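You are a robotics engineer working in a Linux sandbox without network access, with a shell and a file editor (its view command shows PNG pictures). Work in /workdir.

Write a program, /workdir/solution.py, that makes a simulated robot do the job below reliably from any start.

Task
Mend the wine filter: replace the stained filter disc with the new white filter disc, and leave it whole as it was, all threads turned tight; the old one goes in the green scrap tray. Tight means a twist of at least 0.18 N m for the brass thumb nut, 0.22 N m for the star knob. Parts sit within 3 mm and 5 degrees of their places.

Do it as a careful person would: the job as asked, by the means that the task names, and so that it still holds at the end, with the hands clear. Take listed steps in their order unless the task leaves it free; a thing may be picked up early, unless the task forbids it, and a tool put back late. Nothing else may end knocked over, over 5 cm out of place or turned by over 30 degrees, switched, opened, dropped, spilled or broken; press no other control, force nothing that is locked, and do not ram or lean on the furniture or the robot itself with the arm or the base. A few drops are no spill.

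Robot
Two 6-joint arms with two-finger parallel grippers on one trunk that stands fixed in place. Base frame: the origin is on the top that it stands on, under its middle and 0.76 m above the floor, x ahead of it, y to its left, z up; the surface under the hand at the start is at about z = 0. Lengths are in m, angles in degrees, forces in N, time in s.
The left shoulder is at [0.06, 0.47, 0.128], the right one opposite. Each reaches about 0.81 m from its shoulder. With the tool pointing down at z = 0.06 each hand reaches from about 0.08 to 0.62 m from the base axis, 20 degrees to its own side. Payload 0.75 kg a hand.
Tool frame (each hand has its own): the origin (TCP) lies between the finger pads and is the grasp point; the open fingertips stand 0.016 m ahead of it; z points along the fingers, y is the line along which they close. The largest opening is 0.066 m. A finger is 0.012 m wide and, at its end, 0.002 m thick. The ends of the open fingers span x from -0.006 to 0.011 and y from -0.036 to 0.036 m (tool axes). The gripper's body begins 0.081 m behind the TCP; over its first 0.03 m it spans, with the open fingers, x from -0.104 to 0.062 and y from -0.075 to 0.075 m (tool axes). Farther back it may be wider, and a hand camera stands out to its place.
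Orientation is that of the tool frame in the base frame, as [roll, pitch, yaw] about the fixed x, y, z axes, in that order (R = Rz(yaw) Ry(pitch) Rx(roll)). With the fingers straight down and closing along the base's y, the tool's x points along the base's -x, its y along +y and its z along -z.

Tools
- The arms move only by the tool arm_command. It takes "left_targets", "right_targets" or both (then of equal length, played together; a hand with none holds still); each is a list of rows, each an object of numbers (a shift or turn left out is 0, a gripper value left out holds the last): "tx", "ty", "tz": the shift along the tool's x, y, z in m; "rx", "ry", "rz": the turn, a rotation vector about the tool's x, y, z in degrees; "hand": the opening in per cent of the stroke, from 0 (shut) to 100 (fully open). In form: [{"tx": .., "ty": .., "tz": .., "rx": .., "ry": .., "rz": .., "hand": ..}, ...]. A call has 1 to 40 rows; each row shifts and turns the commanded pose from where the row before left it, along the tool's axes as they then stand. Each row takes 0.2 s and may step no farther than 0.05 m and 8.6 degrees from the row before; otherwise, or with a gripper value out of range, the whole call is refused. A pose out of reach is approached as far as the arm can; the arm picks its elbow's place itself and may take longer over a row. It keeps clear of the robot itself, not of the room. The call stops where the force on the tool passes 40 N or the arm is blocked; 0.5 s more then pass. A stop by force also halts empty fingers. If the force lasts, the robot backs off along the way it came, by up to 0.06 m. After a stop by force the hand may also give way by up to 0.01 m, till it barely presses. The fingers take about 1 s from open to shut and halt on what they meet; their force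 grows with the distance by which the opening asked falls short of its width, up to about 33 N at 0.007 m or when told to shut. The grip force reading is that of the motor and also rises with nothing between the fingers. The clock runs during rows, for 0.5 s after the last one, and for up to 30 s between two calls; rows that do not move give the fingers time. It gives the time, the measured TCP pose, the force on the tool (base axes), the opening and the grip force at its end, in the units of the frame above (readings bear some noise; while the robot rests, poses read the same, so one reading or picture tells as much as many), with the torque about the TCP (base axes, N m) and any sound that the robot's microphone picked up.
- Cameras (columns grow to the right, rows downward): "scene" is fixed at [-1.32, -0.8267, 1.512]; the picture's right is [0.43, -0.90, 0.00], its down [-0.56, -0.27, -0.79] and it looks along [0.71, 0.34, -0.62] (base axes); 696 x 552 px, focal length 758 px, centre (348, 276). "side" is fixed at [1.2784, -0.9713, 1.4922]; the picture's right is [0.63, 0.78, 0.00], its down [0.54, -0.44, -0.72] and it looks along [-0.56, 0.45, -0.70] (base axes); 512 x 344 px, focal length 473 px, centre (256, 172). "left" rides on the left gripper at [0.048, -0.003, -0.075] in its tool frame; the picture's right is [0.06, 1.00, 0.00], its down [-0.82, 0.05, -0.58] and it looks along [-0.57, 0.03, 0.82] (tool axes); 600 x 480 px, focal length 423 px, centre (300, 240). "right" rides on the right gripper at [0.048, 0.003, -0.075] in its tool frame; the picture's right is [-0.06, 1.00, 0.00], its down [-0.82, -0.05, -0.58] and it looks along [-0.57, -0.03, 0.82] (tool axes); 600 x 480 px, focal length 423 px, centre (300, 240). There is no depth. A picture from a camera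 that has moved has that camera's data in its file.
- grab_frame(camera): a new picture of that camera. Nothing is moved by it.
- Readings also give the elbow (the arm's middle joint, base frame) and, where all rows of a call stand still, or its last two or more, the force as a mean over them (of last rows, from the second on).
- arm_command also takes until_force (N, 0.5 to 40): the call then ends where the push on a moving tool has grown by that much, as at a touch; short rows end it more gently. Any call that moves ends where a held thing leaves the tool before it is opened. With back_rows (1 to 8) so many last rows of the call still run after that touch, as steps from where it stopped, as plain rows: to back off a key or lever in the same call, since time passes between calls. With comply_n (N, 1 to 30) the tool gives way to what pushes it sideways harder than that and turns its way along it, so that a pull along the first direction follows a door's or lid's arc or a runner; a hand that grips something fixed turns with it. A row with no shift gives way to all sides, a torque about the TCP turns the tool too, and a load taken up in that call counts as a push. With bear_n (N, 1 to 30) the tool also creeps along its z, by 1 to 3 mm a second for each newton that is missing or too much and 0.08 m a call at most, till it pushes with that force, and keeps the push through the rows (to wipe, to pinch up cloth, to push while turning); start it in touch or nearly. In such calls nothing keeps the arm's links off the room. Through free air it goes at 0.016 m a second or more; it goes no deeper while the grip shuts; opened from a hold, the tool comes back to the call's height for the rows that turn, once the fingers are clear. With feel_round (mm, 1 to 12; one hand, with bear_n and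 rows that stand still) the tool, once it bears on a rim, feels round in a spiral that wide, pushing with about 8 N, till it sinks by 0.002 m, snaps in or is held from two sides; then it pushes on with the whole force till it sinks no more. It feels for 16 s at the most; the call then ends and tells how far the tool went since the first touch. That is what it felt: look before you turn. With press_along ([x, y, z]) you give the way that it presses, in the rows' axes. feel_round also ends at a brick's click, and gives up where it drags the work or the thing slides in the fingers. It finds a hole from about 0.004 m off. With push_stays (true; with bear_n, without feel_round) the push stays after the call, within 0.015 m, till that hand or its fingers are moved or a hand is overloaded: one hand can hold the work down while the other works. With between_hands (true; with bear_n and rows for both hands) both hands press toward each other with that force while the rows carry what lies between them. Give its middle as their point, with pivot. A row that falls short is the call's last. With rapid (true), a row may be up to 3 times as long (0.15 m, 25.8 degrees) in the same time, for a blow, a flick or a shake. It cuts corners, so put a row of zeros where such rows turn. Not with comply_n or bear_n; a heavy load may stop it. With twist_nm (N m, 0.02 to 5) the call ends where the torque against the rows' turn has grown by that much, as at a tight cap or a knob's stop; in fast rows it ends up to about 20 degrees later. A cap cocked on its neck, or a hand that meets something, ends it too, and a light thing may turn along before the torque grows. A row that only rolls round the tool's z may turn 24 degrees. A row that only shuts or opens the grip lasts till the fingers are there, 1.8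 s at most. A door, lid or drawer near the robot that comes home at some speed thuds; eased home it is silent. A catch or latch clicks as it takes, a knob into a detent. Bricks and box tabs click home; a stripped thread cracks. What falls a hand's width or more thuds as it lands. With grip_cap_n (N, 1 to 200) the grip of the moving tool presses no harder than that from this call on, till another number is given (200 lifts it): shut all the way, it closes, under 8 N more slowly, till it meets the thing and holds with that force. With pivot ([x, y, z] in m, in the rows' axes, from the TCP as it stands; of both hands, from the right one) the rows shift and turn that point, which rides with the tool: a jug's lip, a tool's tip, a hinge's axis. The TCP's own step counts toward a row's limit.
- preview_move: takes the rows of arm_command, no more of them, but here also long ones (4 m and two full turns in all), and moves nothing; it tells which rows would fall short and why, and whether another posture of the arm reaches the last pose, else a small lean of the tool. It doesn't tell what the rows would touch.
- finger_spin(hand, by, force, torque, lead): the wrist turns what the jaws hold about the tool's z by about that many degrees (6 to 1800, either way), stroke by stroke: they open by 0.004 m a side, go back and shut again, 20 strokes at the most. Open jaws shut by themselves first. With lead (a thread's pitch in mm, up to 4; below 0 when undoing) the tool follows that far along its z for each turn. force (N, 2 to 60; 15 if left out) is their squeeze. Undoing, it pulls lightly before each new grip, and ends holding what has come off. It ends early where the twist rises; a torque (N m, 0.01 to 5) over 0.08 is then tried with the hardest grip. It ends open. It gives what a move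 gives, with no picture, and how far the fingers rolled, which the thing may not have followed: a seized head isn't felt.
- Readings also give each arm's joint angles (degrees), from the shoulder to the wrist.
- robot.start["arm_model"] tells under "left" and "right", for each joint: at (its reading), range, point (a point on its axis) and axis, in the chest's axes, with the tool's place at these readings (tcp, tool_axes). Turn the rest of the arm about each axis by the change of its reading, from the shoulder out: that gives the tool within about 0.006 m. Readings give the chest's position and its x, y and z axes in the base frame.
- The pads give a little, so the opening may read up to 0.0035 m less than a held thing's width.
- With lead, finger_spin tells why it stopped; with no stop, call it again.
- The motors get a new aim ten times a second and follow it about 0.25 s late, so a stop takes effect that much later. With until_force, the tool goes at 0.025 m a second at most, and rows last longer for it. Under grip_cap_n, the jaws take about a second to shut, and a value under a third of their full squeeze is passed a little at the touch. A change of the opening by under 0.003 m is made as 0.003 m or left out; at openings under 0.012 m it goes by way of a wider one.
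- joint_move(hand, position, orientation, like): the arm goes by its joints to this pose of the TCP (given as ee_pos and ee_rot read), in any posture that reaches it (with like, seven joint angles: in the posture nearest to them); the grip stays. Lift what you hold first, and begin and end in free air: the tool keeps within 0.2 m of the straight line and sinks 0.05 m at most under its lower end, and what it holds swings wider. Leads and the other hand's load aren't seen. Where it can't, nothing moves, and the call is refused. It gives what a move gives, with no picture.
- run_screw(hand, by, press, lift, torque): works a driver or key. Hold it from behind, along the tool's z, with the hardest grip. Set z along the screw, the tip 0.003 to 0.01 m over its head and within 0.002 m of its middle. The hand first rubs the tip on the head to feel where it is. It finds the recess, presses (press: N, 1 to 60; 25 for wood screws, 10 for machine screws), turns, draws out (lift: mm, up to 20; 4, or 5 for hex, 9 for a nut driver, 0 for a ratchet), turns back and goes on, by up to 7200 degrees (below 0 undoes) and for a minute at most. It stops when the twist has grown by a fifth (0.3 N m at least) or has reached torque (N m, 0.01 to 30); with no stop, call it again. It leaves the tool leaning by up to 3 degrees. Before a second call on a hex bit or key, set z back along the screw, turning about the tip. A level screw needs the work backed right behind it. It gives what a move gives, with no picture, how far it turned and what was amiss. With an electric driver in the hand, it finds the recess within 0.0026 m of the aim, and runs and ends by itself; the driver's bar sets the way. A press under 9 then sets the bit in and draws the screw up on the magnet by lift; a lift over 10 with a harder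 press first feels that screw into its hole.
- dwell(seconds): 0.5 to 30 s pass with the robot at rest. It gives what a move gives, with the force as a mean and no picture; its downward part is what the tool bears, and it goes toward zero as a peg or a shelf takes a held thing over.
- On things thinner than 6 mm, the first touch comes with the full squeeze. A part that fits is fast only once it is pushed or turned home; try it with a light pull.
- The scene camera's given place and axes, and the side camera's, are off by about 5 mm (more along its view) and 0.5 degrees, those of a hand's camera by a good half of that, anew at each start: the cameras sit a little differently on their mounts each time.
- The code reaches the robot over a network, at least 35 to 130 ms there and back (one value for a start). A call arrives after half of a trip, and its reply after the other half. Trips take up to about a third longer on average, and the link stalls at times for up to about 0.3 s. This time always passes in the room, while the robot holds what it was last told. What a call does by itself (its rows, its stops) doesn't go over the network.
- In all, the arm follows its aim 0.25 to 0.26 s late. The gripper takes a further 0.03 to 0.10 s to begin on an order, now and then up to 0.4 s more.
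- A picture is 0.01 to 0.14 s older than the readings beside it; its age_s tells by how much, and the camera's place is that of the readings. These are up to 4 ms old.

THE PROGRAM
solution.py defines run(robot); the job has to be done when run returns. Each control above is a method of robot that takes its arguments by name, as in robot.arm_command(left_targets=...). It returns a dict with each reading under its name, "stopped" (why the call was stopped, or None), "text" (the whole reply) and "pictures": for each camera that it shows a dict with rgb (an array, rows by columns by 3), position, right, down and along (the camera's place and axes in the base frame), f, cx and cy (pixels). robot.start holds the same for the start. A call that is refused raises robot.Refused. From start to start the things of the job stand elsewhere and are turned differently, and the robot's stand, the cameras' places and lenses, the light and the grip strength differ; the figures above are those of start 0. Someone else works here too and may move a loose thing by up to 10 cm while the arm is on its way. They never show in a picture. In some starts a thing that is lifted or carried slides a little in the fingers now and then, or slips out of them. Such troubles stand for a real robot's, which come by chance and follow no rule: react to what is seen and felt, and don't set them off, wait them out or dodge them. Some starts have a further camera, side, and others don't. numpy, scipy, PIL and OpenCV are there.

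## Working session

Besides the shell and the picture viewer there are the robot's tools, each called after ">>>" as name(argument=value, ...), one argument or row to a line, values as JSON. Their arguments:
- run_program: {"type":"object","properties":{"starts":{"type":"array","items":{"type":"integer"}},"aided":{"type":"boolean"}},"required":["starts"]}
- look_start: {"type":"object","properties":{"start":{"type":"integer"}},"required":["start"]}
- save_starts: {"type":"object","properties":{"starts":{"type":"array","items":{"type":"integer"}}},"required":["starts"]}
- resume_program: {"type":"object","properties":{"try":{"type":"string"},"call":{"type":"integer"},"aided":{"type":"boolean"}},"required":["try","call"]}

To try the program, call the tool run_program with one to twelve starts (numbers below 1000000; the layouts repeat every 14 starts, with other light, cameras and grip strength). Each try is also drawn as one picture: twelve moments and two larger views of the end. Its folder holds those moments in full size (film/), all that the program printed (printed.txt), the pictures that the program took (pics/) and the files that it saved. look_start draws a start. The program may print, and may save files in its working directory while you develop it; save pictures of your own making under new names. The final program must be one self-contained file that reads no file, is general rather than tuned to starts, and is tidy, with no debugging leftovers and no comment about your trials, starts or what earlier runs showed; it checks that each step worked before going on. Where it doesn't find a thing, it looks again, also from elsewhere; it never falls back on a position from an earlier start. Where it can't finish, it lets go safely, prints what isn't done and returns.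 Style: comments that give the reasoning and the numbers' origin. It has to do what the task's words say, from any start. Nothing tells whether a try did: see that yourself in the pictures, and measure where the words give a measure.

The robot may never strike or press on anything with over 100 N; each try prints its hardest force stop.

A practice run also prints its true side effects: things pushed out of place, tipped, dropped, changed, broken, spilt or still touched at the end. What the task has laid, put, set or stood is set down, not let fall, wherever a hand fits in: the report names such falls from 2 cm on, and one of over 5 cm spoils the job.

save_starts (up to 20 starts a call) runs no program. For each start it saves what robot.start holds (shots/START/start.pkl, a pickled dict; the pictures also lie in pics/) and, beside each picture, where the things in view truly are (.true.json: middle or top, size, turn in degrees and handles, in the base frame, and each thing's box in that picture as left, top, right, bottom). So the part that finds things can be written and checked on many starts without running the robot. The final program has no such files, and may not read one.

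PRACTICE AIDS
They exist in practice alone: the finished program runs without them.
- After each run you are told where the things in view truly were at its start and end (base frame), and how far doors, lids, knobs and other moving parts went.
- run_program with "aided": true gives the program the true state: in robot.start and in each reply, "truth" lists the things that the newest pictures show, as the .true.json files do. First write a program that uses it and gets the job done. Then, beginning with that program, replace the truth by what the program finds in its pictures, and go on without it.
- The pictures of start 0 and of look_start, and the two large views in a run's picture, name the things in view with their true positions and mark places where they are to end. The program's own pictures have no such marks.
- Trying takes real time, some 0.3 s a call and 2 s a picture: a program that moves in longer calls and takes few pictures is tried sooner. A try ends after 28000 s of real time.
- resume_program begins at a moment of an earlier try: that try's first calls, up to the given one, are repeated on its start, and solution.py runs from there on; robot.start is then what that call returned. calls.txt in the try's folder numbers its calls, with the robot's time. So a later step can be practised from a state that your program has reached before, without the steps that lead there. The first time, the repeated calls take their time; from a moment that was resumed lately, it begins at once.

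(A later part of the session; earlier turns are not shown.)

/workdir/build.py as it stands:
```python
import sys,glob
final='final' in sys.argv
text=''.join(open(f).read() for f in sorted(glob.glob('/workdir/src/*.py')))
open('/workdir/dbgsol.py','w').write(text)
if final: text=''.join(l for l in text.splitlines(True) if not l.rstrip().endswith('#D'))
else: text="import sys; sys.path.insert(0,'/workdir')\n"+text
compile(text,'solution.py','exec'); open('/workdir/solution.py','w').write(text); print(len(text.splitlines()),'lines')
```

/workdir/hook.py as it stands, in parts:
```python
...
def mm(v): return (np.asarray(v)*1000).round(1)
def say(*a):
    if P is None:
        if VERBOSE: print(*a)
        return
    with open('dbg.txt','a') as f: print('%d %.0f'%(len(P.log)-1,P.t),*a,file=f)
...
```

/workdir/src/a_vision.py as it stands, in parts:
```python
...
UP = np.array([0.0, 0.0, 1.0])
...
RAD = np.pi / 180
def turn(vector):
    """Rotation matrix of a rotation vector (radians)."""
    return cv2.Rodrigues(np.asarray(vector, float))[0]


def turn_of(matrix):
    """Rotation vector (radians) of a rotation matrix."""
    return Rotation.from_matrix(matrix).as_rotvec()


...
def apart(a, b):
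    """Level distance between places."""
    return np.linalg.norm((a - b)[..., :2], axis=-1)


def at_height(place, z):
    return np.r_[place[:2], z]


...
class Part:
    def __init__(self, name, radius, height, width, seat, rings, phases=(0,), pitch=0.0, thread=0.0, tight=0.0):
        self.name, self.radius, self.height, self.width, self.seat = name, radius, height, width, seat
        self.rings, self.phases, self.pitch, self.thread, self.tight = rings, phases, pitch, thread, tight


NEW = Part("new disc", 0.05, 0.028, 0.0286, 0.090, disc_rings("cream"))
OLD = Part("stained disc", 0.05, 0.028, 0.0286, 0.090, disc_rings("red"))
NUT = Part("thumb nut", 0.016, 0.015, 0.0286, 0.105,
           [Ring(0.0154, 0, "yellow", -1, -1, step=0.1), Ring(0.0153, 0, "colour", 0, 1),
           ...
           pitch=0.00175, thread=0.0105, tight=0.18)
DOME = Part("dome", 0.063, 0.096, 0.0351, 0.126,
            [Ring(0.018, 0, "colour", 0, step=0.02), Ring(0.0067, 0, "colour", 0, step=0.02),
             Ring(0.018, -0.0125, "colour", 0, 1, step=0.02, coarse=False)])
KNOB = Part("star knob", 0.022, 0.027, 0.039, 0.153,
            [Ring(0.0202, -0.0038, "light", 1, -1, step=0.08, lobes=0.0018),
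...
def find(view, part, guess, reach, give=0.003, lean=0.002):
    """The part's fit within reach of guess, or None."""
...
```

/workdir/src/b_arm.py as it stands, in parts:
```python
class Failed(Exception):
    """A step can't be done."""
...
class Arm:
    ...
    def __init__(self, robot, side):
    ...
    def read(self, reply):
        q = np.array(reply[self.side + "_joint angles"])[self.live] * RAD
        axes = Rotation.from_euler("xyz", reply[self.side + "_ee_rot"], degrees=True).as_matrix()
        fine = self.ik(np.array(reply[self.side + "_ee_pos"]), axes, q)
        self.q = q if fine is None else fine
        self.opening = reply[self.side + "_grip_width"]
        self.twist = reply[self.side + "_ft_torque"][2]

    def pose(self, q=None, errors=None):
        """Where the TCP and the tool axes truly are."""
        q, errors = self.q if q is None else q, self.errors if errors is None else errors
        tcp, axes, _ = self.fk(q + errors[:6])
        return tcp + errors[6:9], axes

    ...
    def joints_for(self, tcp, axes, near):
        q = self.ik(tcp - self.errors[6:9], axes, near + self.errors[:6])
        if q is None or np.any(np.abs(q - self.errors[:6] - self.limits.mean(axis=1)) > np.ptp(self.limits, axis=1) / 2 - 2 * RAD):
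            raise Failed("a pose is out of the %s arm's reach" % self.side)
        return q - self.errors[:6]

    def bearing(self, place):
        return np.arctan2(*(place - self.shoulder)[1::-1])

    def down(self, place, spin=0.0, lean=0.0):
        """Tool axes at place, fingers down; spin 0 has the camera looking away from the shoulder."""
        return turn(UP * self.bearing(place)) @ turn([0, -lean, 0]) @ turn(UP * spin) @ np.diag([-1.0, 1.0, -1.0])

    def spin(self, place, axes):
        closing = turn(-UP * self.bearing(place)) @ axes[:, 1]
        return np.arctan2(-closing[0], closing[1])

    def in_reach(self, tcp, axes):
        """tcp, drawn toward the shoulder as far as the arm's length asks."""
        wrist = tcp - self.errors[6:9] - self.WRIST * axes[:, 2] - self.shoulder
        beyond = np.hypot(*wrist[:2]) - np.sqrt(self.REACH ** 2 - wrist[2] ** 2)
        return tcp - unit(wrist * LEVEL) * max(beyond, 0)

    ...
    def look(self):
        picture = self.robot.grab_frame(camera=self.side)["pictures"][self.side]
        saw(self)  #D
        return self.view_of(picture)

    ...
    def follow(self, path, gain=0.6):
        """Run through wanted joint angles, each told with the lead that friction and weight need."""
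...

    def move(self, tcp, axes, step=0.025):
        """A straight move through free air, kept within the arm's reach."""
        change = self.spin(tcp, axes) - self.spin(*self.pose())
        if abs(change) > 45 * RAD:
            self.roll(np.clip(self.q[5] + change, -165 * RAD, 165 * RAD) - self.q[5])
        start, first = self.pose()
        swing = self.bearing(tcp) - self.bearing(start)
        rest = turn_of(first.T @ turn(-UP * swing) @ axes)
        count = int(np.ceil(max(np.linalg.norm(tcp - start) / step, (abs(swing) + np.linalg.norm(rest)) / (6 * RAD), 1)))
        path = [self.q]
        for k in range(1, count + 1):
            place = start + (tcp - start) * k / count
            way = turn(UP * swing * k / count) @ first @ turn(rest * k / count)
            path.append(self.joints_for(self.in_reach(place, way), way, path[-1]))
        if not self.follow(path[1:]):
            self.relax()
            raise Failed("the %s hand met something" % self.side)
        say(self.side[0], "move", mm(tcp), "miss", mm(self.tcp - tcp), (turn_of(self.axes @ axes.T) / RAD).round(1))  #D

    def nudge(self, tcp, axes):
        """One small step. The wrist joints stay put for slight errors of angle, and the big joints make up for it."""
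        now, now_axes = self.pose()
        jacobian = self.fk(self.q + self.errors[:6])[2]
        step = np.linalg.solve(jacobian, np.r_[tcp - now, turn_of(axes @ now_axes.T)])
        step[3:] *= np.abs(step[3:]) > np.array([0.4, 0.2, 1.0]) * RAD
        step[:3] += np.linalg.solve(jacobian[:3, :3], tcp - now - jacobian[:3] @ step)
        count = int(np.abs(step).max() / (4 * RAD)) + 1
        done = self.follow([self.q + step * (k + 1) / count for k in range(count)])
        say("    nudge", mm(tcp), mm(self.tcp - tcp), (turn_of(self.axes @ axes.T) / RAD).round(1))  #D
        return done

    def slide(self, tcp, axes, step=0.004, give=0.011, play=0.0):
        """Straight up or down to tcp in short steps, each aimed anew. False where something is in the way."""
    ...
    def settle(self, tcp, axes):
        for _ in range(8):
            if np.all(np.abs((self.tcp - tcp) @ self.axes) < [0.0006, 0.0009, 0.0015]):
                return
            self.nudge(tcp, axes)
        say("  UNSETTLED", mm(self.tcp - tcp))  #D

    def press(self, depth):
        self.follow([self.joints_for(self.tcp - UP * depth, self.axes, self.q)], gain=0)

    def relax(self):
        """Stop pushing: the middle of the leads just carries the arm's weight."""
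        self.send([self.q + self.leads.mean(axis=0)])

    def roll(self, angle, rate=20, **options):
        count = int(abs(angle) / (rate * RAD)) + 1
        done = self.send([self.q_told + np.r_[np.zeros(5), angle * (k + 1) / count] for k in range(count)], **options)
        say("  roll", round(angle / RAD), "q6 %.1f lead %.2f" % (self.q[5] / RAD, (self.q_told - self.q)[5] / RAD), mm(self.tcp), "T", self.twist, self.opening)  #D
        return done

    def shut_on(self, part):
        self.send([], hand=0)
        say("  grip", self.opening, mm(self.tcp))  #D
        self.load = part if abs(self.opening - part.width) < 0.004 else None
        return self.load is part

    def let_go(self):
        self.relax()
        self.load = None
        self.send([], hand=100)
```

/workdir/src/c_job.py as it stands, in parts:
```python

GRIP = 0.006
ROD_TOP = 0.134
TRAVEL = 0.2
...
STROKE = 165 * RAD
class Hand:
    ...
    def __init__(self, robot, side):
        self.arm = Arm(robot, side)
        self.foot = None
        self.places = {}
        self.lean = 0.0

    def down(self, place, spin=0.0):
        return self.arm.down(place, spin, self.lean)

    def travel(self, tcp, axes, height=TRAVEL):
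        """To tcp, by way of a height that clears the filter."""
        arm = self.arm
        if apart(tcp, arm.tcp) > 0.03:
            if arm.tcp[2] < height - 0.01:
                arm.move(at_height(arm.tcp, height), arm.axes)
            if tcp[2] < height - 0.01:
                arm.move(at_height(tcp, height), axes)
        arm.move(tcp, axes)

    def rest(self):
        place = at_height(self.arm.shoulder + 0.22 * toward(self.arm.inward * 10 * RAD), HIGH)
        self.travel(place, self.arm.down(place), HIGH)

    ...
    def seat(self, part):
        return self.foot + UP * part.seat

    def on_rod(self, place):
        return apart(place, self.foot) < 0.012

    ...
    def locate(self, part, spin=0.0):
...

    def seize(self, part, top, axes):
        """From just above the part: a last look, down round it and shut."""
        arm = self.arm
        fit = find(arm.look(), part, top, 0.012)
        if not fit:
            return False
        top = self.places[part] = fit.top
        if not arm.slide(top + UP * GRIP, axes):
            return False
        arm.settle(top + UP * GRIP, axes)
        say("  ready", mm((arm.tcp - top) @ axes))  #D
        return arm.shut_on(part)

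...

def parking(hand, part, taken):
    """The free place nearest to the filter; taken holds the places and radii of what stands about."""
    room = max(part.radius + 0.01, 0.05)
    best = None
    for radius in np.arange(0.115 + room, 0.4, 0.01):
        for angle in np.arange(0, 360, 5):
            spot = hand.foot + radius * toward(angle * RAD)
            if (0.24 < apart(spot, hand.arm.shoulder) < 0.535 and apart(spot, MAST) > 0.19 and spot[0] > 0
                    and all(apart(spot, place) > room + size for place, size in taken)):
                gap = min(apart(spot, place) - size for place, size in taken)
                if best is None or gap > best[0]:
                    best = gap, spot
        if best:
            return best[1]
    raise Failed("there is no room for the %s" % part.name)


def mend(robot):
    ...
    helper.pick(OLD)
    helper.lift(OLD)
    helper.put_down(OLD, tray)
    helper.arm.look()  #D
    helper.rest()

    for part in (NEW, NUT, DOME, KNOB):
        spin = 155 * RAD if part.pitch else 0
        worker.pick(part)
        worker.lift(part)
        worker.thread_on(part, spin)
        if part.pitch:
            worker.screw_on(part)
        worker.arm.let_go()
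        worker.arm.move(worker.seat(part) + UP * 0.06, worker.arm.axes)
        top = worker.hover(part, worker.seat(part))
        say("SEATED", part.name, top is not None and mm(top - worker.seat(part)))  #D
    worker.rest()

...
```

>>> run_program(
  starts=[1,0,3,4,7,10],
  aided=true,
)

```text
start 1: the program ran to its end; ended at 245 s after 247 calls; force stops 0; side effects: none; picture: runs/022_start1/film.png
truly, at the start (base frame, m): white filter disc middle [0.245, -0.007, 0.048], turned -90.0 degrees; white filter disc middle [0.27, 0.208, 0.028], turned -90.0 degrees; filter dome middle [0.245, -0.007, 0.078], turned -90.0 degrees; brass thumb nut middle [0.245, -0.007, 0.097], turned -90.0 degrees; star knob middle [0.245, -0.007, 0.14], turned -90.0 degrees; stained filter disc middle [0.245, -0.007, 0.076], turned -90.0 degrees; green scrap tray top [0.314, -0.229, 0.004], turned -102.0 degrees; wine filter base middle [0.245, -0.007, 0.067], turned -90.0 degrees; disc board middle [0.27, 0.208, 0.015], turned -90.0 degrees; scrap tray middle [0.314, -0.229, 0.014], turned -102.0 degrees; glass middle [0.603, 0.15, 0.045], turned -170.0 degrees; water carafe middle [0.61, 0.278, 0.105], turned 180.0 degrees
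truly, at the end (base frame, m): white filter disc middle [0.245, -0.007, 0.048], turned -90.0 degrees; white filter disc middle [0.418, 0.205, 0.014], turned -82.0 degrees; filter dome middle [0.245, -0.007, 0.078], turned -90.0 degrees; star knob middle [0.245, -0.007, 0.14], turned -90.0 degrees; stained filter disc middle [0.245, -0.007, 0.076], turned -90.0 degrees; green scrap tray top [0.314, -0.229, 0.004], turned -102.0 degrees; disc board middle [0.27, 0.208, 0.015], turned -90.0 degrees; glass middle [0.603, 0.15, 0.045], turned -170.0 degrees; water carafe middle [0.61, 0.278, 0.105], turned 180.0 degrees; orange middle [0.52, 0.463, 0.038], turned -178.0 degrees; wine filter base middle [0.245, -0.007, 0.067], turned -90.0 degrees; fruit bowl middle [0.555, 0.453, 0.036], turned 180.0 degrees; apple middle [0.592, 0.454, 0.037], turned -179.0 degrees; wine filter leaflet middle [0.54, -0.415, 0.133], turned -89.0 degrees; scrap tray middle [0.314, -0.229, 0.014], turned -102.0 degrees
0:['13s [-0.8  0.1  0. ] [-0.   0.1]'] 1:['11s [-0.2 -0.   1.1] [-0.8 -0. ]'] 2:['12s [-0.2  0.   5. ] [-1.9  0.1]'] 3:[] 4:['12s [-0.2 -0.   4.5] [-1.3 -0.1]']

start 0: the program ran to its end; ended at 261 s after 239 calls; force stops 0; side effects: none; picture: runs/022_start0/film.png
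truly, at the start (base frame, m): white filter disc middle [0.145, 0.043, 0.048], turned -90.0 degrees; white filter disc middle [0.17, 0.258, 0.028], turned -90.0 degrees; filter dome middle [0.145, 0.043, 0.078], turned -90.0 degrees; brass thumb nut middle [0.145, 0.043, 0.097], turned -90.0 degrees; star knob middle [0.145, 0.043, 0.14], turned -90.0 degrees; stained filter disc middle [0.145, 0.043, 0.076], turned -90.0 degrees; green scrap tray top [0.22, -0.211, 0.004], turned -92.0 degrees; wine filter leaflet middle [0.45, -0.38, 0.133], turned -88.0 degrees; glass middle [0.465, 0.227, 0.045], turned -171.0 degrees; disc board middle [0.17, 0.258, 0.015], turned -90.0 degrees; water carafe middle [0.51, 0.328, 0.105], turned 180.0 degrees; wine filter base middle [0.145, 0.043, 0.067], turned -90.0 degrees; scrap tray middle [0.22, -0.211, 0.014], turned -92.0 degrees; orange middle [0.42, 0.513, 0.038], turned -177.0 degrees; fruit bowl middle [0.455, 0.503, 0.036], turned -180.0 degrees; apple middle [0.492, 0.504, 0.037], turned -179.0 degrees
truly, at the end (base frame, m): white filter disc middle [0.145, 0.043, 0.048], turned -90.0 degrees; white filter disc middle [0.32, 0.257, 0.014], turned -64.0 degrees; filter dome middle [0.145, 0.043, 0.078], turned -90.0 degrees; brass thumb nut middle [0.145, 0.043, 0.097], turned -90.0 degrees; star knob middle [0.145, 0.043, 0.14], turned -90.0 degrees; stained filter disc middle [0.145, 0.043, 0.076], turned -90.0 degrees; green scrap tray top [0.22, -0.211, 0.004], turned -92.0 degrees; glass middle [0.465, 0.227, 0.045], turned -171.0 degrees; disc board middle [0.17, 0.26, 0.015], turned -90.0 degrees; water carafe middle [0.51, 0.328, 0.105], turned 180.0 degrees; orange middle [0.42, 0.513, 0.038],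 turned -177.0 degrees; wine filter leaflet middle [0.45, -0.38, 0.133], turned -88.0 degrees; fruit bowl middle [0.455, 0.503, 0.036], turned -180.0 degrees; wine filter base middle [0.145, 0.043, 0.067], turned -90.0 degrees; apple middle [0.492, 0.504, 0.037], turned -179.0 degrees; scrap tray middle [0.22, -0.211, 0.014], turned -92.0 degrees
0:[] 1:[] 2:[] 3:[] 4:[]

start 3: the program ran to its end; ended at 241 s after 241 calls; force stops 0; side effects: none; picture: runs/022_start3/film.png
truly, at the start (base frame, m): white filter disc middle [0.245, -0.007, 0.048], turned -90.0 degrees; white filter disc middle [0.27, 0.208, 0.028], turned -90.0 degrees; filter dome middle [0.245, -0.007, 0.078], turned -90.0 degrees; brass thumb nut middle [0.245, -0.007, 0.097], turned -90.0 degrees; star knob middle [0.245, -0.007, 0.14], turned -90.0 degrees; stained filter disc middle [0.245, -0.007, 0.076], turned -90.0 degrees; green scrap tray top [0.27, -0.274, 0.004], turned -91.0 degrees; wine filter base middle [0.245, -0.007, 0.067], turned -90.0 degrees; scrap tray middle [0.27, -0.274, 0.014], turned -91.0 degrees; disc board middle [0.27, 0.208, 0.015], turned -90.0 degrees; wine filter leaflet middle [0.553, -0.396, 0.133], turned -90.0 degrees; glass middle [0.584, 0.134, 0.045], turned -176.0 degrees; water carafe middle [0.61, 0.278, 0.105], turned 180.0 degrees
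truly, at the end (base frame, m): white filter disc middle [0.245, -0.007, 0.048], turned -90.0 degrees; white filter disc middle [0.421, 0.208, 0.014], turned -77.0 degrees; filter dome middle [0.245, -0.007, 0.078], turned -90.0 degrees; brass thumb nut middle [0.245, -0.007, 0.097], turned -90.0 degrees; star knob middle [0.245, -0.007, 0.14], turned -90.0 degrees; stained filter disc middle [0.245, -0.007, 0.076], turned -90.0 degrees; green scrap tray top [0.27, -0.274, 0.004], turned -91.0 degrees; disc board middle [0.27, 0.208, 0.015], turned -90.0 degrees; glass middle [0.584, 0.134, 0.045], turned -176.0 degrees; water carafe middle [0.61, 0.278, 0.105], turned 180.0 degrees; orange middle [0.52, 0.463, 0.038], turned -177.0 degrees; fruit bowl middle [0.555, 0.453, 0.036], turned -180.0 degrees; wine filter base middle [0.245, -0.007, 0.067], turned -90.0 degrees; apple middle [0.592, 0.454, 0.037], turned -179.0 degrees; scrap tray middle [0.27, -0.274, 0.014], turned -91.0 degrees; wine filter leaflet middle [0.553, -0.396, 0.133], turned -90.0 degrees
0:[] 1:[] 2:[] 3:[] 4:[]

start 4: the program ran to its end; ended at 245 s after 242 calls; force stops 0; side effects: none; picture: runs/022_start4/film.png
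truly, at the start (base frame, m): white filter disc middle [0.245, -0.007, 0.048], turned -90.0 degrees; white filter disc middle [0.27, 0.208, 0.028], turned -90.0 degrees; filter dome middle [0.245, -0.007, 0.078], turned -90.0 degrees; brass thumb nut middle [0.245, -0.007, 0.097], turned -90.0 degrees; star knob middle [0.245, -0.007, 0.14], turned -90.0 degrees; stained filter disc middle [0.245, -0.007, 0.076], turned -90.0 degrees; green scrap tray top [0.313, -0.248, 0.004], turned -80.0 degrees; wine filter base middle [0.245, -0.007, 0.067], turned -90.0 degrees; disc board middle [0.27, 0.208, 0.015], turned -90.0 degrees; scrap tray middle [0.313, -0.248, 0.014], turned -80.0 degrees; glass middle [0.597, 0.13, 0.045], turned 156.0 degrees; water carafe middle [0.61, 0.278, 0.105], turned 180.0 degrees
truly, at the end (base frame, m): white filter disc middle [0.245, -0.007, 0.048], turned -90.0 degrees; white filter disc middle [0.42, 0.208, 0.014], turned -82.0 degrees; filter dome middle [0.245, -0.007, 0.078], turned -90.0 degrees; brass thumb nut middle [0.245, -0.007, 0.097], turned -90.0 degrees; star knob middle [0.245, -0.007, 0.14], turned -90.0 degrees; stained filter disc middle [0.245, -0.007, 0.076], turned -90.0 degrees; green scrap tray top [0.313, -0.248, 0.004], turned -80.0 degrees; disc board middle [0.269, 0.209, 0.015], turned -90.0 degrees; glass middle [0.597, 0.13, 0.045], turned 156.0 degrees; water carafe middle [0.61, 0.278, 0.105], turned 180.0 degrees; orange middle [0.52, 0.463, 0.038], turned -178.0 degrees; fruit bowl middle [0.555, 0.453, 0.036], turned 180.0 degrees; wine filter base middle [0.245, -0.007, 0.067], turned -90.0 degrees; apple middle [0.592, 0.454, 0.037], turned -179.0 degrees; wine filter leaflet middle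 [0.552, -0.424, 0.133], turned -90.0 degrees; scrap tray middle [0.313, -0.248, 0.014], turned -80.0 degrees
0:[] 1:[] 2:[] 3:['18s [-0.5  0.   1.5] [-1.3  0.1]'] 4:['16s [-0.2  0.   6.6] [-2.2 -0.1]']

start 7: the program ran to its end; ended at 249 s after 251 calls; force stops 0; side effects: none; picture: runs/022_start7/film.png
truly, at the start (base frame, m): white filter disc middle [0.245, -0.007, 0.048], turned -90.0 degrees; white filter disc middle [0.27, 0.208, 0.028], turned -90.0 degrees; filter dome middle [0.245, -0.007, 0.078], turned -90.0 degrees; brass thumb nut middle [0.245, -0.007, 0.097], turned -90.0 degrees; star knob middle [0.245, -0.007, 0.14], turned -90.0 degrees; stained filter disc middle [0.245, -0.007, 0.076], turned -90.0 degrees; green scrap tray top [0.302, -0.233, 0.004], turned -84.0 degrees; wine filter base middle [0.245, -0.007, 0.067], turned -90.0 degrees; disc board middle [0.27, 0.208, 0.015], turned -90.0 degrees; scrap tray middle [0.302, -0.233, 0.014], turned -84.0 degrees; glass middle [0.584, 0.127, 0.045], turned -154.0 degrees; water carafe middle [0.61, 0.278, 0.105], turned 180.0 degrees
truly, at the end (base frame, m): white filter disc middle [0.245, -0.007, 0.048], turned -90.0 degrees; white filter disc middle [0.42, 0.207, 0.014], turned -75.0 degrees; filter dome middle [0.245, -0.007, 0.078], turned -90.0 degrees; brass thumb nut middle [0.245, -0.007, 0.097], turned -90.0 degrees; star knob middle [0.245, -0.007, 0.14], turned -90.0 degrees; stained filter disc middle [0.245, -0.007, 0.076], turned -90.0 degrees; green scrap tray top [0.302, -0.233, 0.004], turned -84.0 degrees; disc board middle [0.27, 0.208, 0.015], turned -90.0 degrees; glass middle [0.584, 0.127, 0.045], turned -154.0 degrees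; water carafe middle [0.61, 0.278, 0.105], turned 180.0 degrees; orange middle [0.52, 0.463, 0.038], turned -177.0 degrees; wine filter base middle [0.245, -0.007, 0.067], turned -90.0 degrees; fruit bowl middle [0.555, 0.453, 0.036], turned -180.0 degrees; apple middle [0.592, 0.454, 0.037], turned -179.0 degrees; wine filter leaflet middle [0.551, -0.404, 0.133], turned -91.0 degrees; scrap tray middle [0.302, -0.233, 0.014], turned -84.0 degrees
0:[] 1:[] 2:[] 3:[] 4:[]

start 10: the program ran to its end; ended at 248 s after 238 calls; force stops 0; side effects: none; picture: runs/022_start10/film.png
truly, at the start (base frame, m): white filter disc middle [0.245, 0.043, 0.048], turned -90.0 degrees; white filter disc middle [0.27, 0.258, 0.028], turned -90.0 degrees; filter dome middle [0.245, 0.043, 0.078], turned -90.0 degrees; star knob middle [0.245, 0.043, 0.14], turned -90.0 degrees; stained filter disc middle [0.245, 0.043, 0.076], turned -90.0 degrees; green scrap tray top [0.29, -0.198, 0.004], turned -85.0 degrees; wine filter base middle [0.245, 0.043, 0.067], turned -90.0 degrees; scrap tray middle [0.29, -0.198, 0.014], turned -85.0 degrees; disc board middle [0.27, 0.258, 0.015], turned -90.0 degrees; glass middle [0.572, 0.172, 0.045], turned -166.0 degrees
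truly, at the end (base frame, m): white filter disc middle [0.245, 0.043, 0.048], turned -90.0 degrees; white filter disc middle [0.42, 0.258, 0.014], turned -75.0 degrees; filter dome middle [0.245, 0.043, 0.078], turned -90.0 degrees; brass thumb nut middle [0.245, 0.043, 0.097], turned -90.0 degrees; star knob middle [0.245, 0.043, 0.14], turned -90.0 degrees; stained filter disc middle [0.245, 0.043, 0.076], turned -90.0 degrees; green scrap tray top [0.29, -0.198, 0.004], turned -85.0 degrees; disc board middle [0.27, 0.258, 0.015], turned -90.0 degrees; glass middle [0.572, 0.172, 0.045], turned -166.0 degrees; water carafe middle [0.61, 0.328, 0.105], turned 180.0 degrees; orange middle [0.52, 0.513, 0.038], turned -177.0 degrees; fruit bowl middle [0.555, 0.503, 0.036], turned -180.0 degrees; wine filter base middle [0.245, 0.043, 0.067], turned -90.0 degrees; apple middle [0.592, 0.504, 0.037], turned -179.0 degrees; wine filter leaflet middle [0.545, -0.399, 0.133], turned -88.0 degrees; scrap tray middle [0.29, -0.198, 0.014], turned -85.0 degrees
0:[] 1:[] 2:[] 3:[] 4:[]
```

```bash
cd /workdir
python3 - <<'E'
p='src/a_vision.py'; s=open(p).read()
s=s.replace("def __init__(self, name, radius, height, width, seat, rings,","def __init__(self, name, radius, height, width, depth, seat, rings,")
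s=s.replace("self.name, self.radius, self.height, self.width, self.seat = name, radius, height, width, seat","self.name, self.radius, self.height, self.seat = name, radius, height, seat\n        self.width, self.depth = width, depth")
s=s.replace("0.028, 0.0286, 0.090","0.028, 0.0286, 0.0123, 0.090").replace("0.015, 0.0286, 0.105","0.015, 0.0286, 0.0132, 0.105").replace("0.096, 0.0351, 0.126","0.096, 0.0351, 0.0117, 0.126").replace("0.027, 0.039, 0.153","0.027, 0.039, 0.023, 0.153")
open(p,'w').write(s)

p='src/b_arm.py'; s=open(p).read()
old=s[s.index("    def move("):s.index("    def nudge(")]
new='''    def move(self, places, axes, step=0.03):
        """Straight moves through free air to one place or by way of several, kept within the arm's reach."""
        places = np.atleast_2d(places)
        change = self.spin(places[-1], axes) - self.spin(*self.pose())
        if abs(change) > 45 * RAD:
            self.roll(np.clip(self.q[5] + change, -165 * RAD, 165 * RAD) - self.q[5])
        start, first = self.pose()
        legs = np.diff(np.r_[[start], places], axis=0)
        turning = np.argmax(apart(legs, 0))
        path = [self.q]
        for leg, place in enumerate(places):
            swing = (self.bearing(places[-1]) - self.bearing(start)) * (leg == turning)
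            rest = turn_of(first.T @ turn(-UP * swing) @ axes) * (leg == turning)
            count = int(max(np.linalg.norm(legs[leg]) / step, (abs(swing) + np.linalg.norm(rest)) / (6 * RAD))) + 1
            for k in range(1, count + 1):
                way = turn(UP * swing * k / count) @ first @ turn(rest * k / count)
                path.append(self.joints_for(self.in_reach(place - legs[leg] * (1 - k / count), way), way, path[-1]))
            first = way
            path.append(path[-1])
        if not self.follow(path[1:-1]):
            self.relax()
            raise Failed("the %s hand met something" % self.side)
        say(self.side[0], "move", mm(places[-1]), "miss", mm(self.tcp - places[-1]), (turn_of(self.axes @ axes.T) / RAD).round(1))  #D

'''
open(p,'w').write(s.replace(old,new))

p='src/c_job.py'; s=open(p).read()
def sub(a,b,new):
    global s
    s=s[:s.index(a)]+new+s[s.index(b):]
s=s.replace("GRIP = 0.006\n","TIPS = 0.016\n")
sub("    def travel(","    def rest(",'''    def travel(self, tcp, axes, height=TRAVEL):
        """To tcp, by way of a height that clears the filter."""
        arm = self.arm
        if apart(tcp, arm.tcp) < 0.03:
            return arm.move(tcp, axes)
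        if arm.tcp[2] < height - 0.01:
            arm.move(at_height(arm.tcp, height), arm.axes)
        arm.move([at_height(tcp, height), tcp] if tcp[2] < height - 0.01 else tcp, axes)

''')
sub("    def seize(","def parking(",'''    def grip_place(self, part, top):
        """The TCP's place for the deepest grip; on a thread the fingertips stay 4.5 mm clear of what lies below."""
        depth = part.depth
        if part.pitch and self.on_rod(top):
            depth = min(depth, top[2] - self.seat(part)[2] + part.height - 0.0045)
        return top + UP * (TIPS - depth)

    def seize(self, part, top, axes):
        """From just above the part: a last look, down round it and shut."""
        arm = self.arm
        fit = find(arm.look(), part, top, 0.012)
        if not fit:
            return False
        top = self.places[part] = fit.top
        tcp = self.grip_place(part, top)
        if not arm.slide(tcp, axes) and arm.tcp[2] > tcp[2] + 0.003:
            return False
        arm.settle(tcp, axes)
        say("  ready", mm((arm.tcp - tcp) @ axes))  #D
        self.offset = (top - arm.tcp) @ arm.axes
        return arm.shut_on(part)

    def pick(self, part, spin=0.0):
        say("PICK", part.name)  #D
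        arm = self.arm
        for _ in range(4):
            top = self.locate(part, spin)
            axes = self.down(top, spin)
            arm.move(top + UP * 0.035, axes)
            if arm.slide(self.grip_place(part, top) + UP * 0.014, axes, step=0.007) and self.seize(part, top, axes):
                return
            arm.let_go()
            arm.move(at_height(arm.tcp, top[2] + 0.06), axes)
        raise Failed("the %s can't be gripped" % part.name)

    def in_hand(self, part):
        """Measure where the held part's top lies in the tool frame; gives its axis."""
        arm = self.arm
        fit = find(arm.look(), part, arm.tcp + arm.axes @ self.offset, 0.008, 0.004, 0.1)
        if fit:
            say("held", part.name, mm((fit.top - arm.tcp) @ arm.axes), "slid", mm((fit.top - arm.tcp) @ arm.axes - self.offset), ((fit.axis @ arm.axes)[:2] / RAD).round(1), "share %.2f" % fit.share, arm.opening)  #D
            self.offset = (fit.top - arm.tcp) @ arm.axes
        return fit.axis if fit else UP

    def held_top(self):
        return self.arm.tcp + self.arm.axes @ self.offset

    def same_spin(self, place):
        """Tool axes at place with the wrist rolled as it is, short of its limits."""
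        return self.down(place, np.clip(self.arm.spin(*self.arm.pose()), -155 * RAD, 155 * RAD))

    def over_rod(self, part):
        """The TCP's height at which the held part clears the rod, even after a slide."""
        return self.foot[2] + ROD_TOP + part.height + TIPS - part.depth + 0.016

    def lift(self, part):
        """Up off the rod or the peg. Gives the height at which the part can go sideways."""
        arm = self.arm
        start, axes = arm.tcp, arm.axes
        if not self.on_rod(start):
            arm.slide(start + UP * 0.012, axes, step=0.007, play=0.001)
        elif not arm.slide(at_height(start, min(self.over_rod(part) - 0.02, self.foot[2] + 0.16)), axes, 0.008, play=0.001):
            raise Failed("the %s sticks on the rod" % part.name)

    def put_down(self, part, spot):
        say("PUT", part.name, mm(spot))  #D
        arm = self.arm
        axes = self.same_spin(spot)
        height, low = self.over_rod(part), spot[2] + part.height + TIPS - part.depth + 0.04
        arm.move([at_height(arm.tcp, height), at_height(spot, height), at_height(spot, low)], axes)
        self.in_hand(part)
        tcp = spot + UP * part.height - axes @ self.offset
        arm.move(tcp + UP * 0.014, axes)
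        arm.slide(tcp - UP * 0.01, axes, 0.005, give=0.007)
        say("down at", mm(arm.tcp - tcp))  #D
        self.places[part] = at_height(self.held_top(), spot[2] + part.height)
        arm.let_go()
        arm.move(self.places[part] + UP * 0.06, axes)

    def regrip(self, part, top, q6):
        arm = self.arm
        for _ in range(3):
            arm.let_go()
            arm.roll(q6 - arm.q[5])
            axes = self.down(top, arm.spin(*arm.pose()))
            arm.nudge(self.grip_place(part, top) + UP * 0.011, axes)
            if self.seize(part, top, axes):
                self.foot[:2] = self.places[part][:2]
                return self.places[part]
        raise Failed("the %s can't be gripped again" % part.name)

    def comes_up(self):
        arm = self.arm
        return arm.slide(arm.tcp + UP * 0.008, self.down(arm.tcp, arm.spin(*arm.pose())), give=0.0075, play=0.001)

    def unscrew(self, part):
        arm, top = self.arm, self.places[part]
        for stroke in range(int(part.thread / part.pitch) + 6):
            arm.press(0.004)
            angle = STROKE - arm.q[5]
            arm.roll(angle, 18)
            if self.comes_up():
                say("OFF after", stroke + 1)  #D
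                return
            top = self.regrip(part, top + UP * part.pitch * angle / (2 * np.pi), -STROKE)
        raise Failed("the %s doesn't come off" % part.name)

    def thread_on(self, part):
        """Bring the held part over the rod and down it."""
        say("FIT", part.name)  #D
        arm = self.arm
        height, axes = self.over_rod(part), self.same_spin(self.foot)
        entry = min(height, self.foot[2] + 0.195)
        arm.move([at_height(arm.tcp, height), at_height(self.foot, height), at_height(self.foot, entry)], axes)
        self.in_hand(part)
        rest = self.seat(part) + UP * part.thread
        tcp = rest - axes @ self.offset
        arm.slide(at_height(tcp, arm.tcp[2] - 0.016), axes)
        arm.slide(tcp - UP * 0.008, axes, 0.005, give=0.008, play=0.001)
        self.in_hand(part)
        say("fitted", part.name, mm(self.held_top() - rest))  #D
        if self.held_top()[2] > rest[2] + 0.004:
            raise Failed("the %s doesn't go on" % part.name)
        self.places[part] = rest

    def screw_on(self, part):
        arm, top = self.arm, self.places[part]
        friction = []
        for stroke in range(int(part.thread / part.pitch) + 6):
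            arm.press(0.006)
            start = arm.q[5]
            if top[2] - self.seat(part)[2] > part.pitch + 0.0012:
                if arm.roll(-STROKE - start, 15, still=3, twist_nm=0.25):
                    friction.append(arm.twist)
            else:
                while arm.q[5] > -STROKE + 5 * RAD:
                    twist = arm.twist - np.median(friction)
                    arm.roll(-(4 if twist > 0.05 else 15) * RAD, still=3)
                    if twist > 0.05: arm.look()  #D
                    if arm.twist - np.median(friction) > 1.5 * part.tight:
                        say("TIGHT", arm.twist, friction)  #D
                        return
            if stroke == 0 and self.comes_up():
                raise Failed("the %s's thread doesn't take" % part.name)
            top = self.regrip(part, top + UP * part.pitch * (arm.q[5] - start) / (2 * np.pi), STROKE)
        raise Failed("the %s doesn't get tight" % part.name)


''')
s=s.replace("""        worker.pick(part)
        worker.lift(part)
        worker.thread_on(part, spin)""","""        worker.pick(part, spin)
        worker.lift(part)
        worker.thread_on(part)""")
s=s.replace("        self.lean = 0.0\n","        self.lean = 0.0\n        self.offset = np.zeros(3)\n")
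open(p,'w').write(s)
E
python3 build.py
```

```text
906 lines
```

>>> run_program(
  starts=[3,0],
  aided=true,
)

```text
start 3: the program ran to its end; ended at 205 s after 149 calls; force stops 0; side effects: filter knob is still touched; picture: runs/023_start3/film.png
truly, at the start (base frame, m): white filter disc middle [0.245, -0.007, 0.048], turned -90.0 degrees; white filter disc middle [0.27, 0.208, 0.028], turned -90.0 degrees; filter dome middle [0.245, -0.007, 0.078], turned -90.0 degrees; brass thumb nut middle [0.245, -0.007, 0.097], turned -90.0 degrees; star knob middle [0.245, -0.007, 0.14], turned -90.0 degrees; stained filter disc middle [0.245, -0.007, 0.076], turned -90.0 degrees; green scrap tray top [0.27, -0.274, 0.004], turned -91.0 degrees; wine filter base middle [0.245, -0.007, 0.067], turned -90.0 degrees; scrap tray middle [0.27, -0.274, 0.014], turned -91.0 degrees; disc board middle [0.27, 0.208, 0.015], turned -90.0 degrees; wine filter leaflet middle [0.553, -0.396, 0.133], turned -90.0 degrees; glass middle [0.584, 0.134, 0.045], turned -176.0 degrees; water carafe middle [0.61, 0.278, 0.105], turned 180.0 degrees
truly, at the end (base frame, m): white filter disc middle [0.245, -0.006, 0.048], turned -89.0 degrees; white filter disc middle [0.27, 0.208, 0.028], turned -90.0 degrees; filter dome middle [0.245, -0.007, 0.078], turned -89.0 degrees; brass thumb nut middle [0.245, -0.006, 0.097], turned -89.0 degrees; star knob middle [0.245, -0.006, 0.147], turned 45.0 degrees; stained filter disc middle [0.245, -0.006, 0.076], turned -89.0 degrees; green scrap tray top [0.27, -0.274, 0.004], turned -91.0 degrees; wine filter base middle [0.245, -0.006, 0.067], turned -89.0 degrees; disc board middle [0.27, 0.208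, 0.015], turned -90.0 degrees; scrap tray middle [0.27, -0.274, 0.014], turned -91.0 degrees; wine filter leaflet middle [0.553, -0.396, 0.133], turned -90.0 degrees; glass middle [0.584, 0.134, 0.045], turned -176.0 degrees
Not finished: the star knob sticks on the rod

start 0: the program ran to its end; ended at 211 s after 146 calls; force stops 0; side effects: filter knob is still touched; picture: runs/023_start0/film.png
truly, at the start (base frame, m): white filter disc middle [0.145, 0.043, 0.048], turned -90.0 degrees; white filter disc middle [0.17, 0.258, 0.028], turned -90.0 degrees; filter dome middle [0.145, 0.043, 0.078], turned -90.0 degrees; brass thumb nut middle [0.145, 0.043, 0.097], turned -90.0 degrees; star knob middle [0.145, 0.043, 0.14], turned -90.0 degrees; stained filter disc middle [0.145, 0.043, 0.076], turned -90.0 degrees; green scrap tray top [0.22, -0.211, 0.004], turned -92.0 degrees; wine filter leaflet middle [0.45, -0.38, 0.133], turned -88.0 degrees; glass middle [0.465, 0.227, 0.045], turned -171.0 degrees; disc board middle [0.17, 0.258, 0.015], turned -90.0 degrees; water carafe middle [0.51, 0.328, 0.105], turned 180.0 degrees; wine filter base middle [0.145, 0.043, 0.067], turned -90.0 degrees; scrap tray middle [0.22, -0.211, 0.014], turned -92.0 degrees; orange middle [0.42, 0.513, 0.038], turned -177.0 degrees; fruit bowl middle [0.455, 0.503, 0.036], turned -180.0 degrees; apple middle [0.492, 0.504, 0.037], turned -179.0 degrees
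truly, at the end (base frame, m): white filter disc middle [0.145, 0.043, 0.048], turned -90.0 degrees; white filter disc middle [0.17, 0.258, 0.028], turned -90.0 degrees; filter dome middle [0.145, 0.043, 0.078], turned -90.0 degrees; brass thumb nut middle [0.145, 0.043, 0.097], turned -90.0 degrees; star knob middle [0.145, 0.043, 0.147], turned 45.0 degrees; stained filter disc middle [0.145, 0.043, 0.076], turned -90.0 degrees; green scrap tray top [0.22, -0.211, 0.004], turned -92.0 degrees; wine filter base middle [0.145, 0.043, 0.067], turned -90.0 degrees; disc board middle [0.17, 0.258, 0.015], turned -90.0 degrees; wine filter leaflet middle [0.45, -0.38, 0.133], turned -88.0 degrees; scrap tray middle [0.22, -0.211, 0.014], turned -92.0 degrees; glass middle [0.465, 0.227, 0.045], turned -171.0 degrees
Not finished: the star knob sticks on the rod
```

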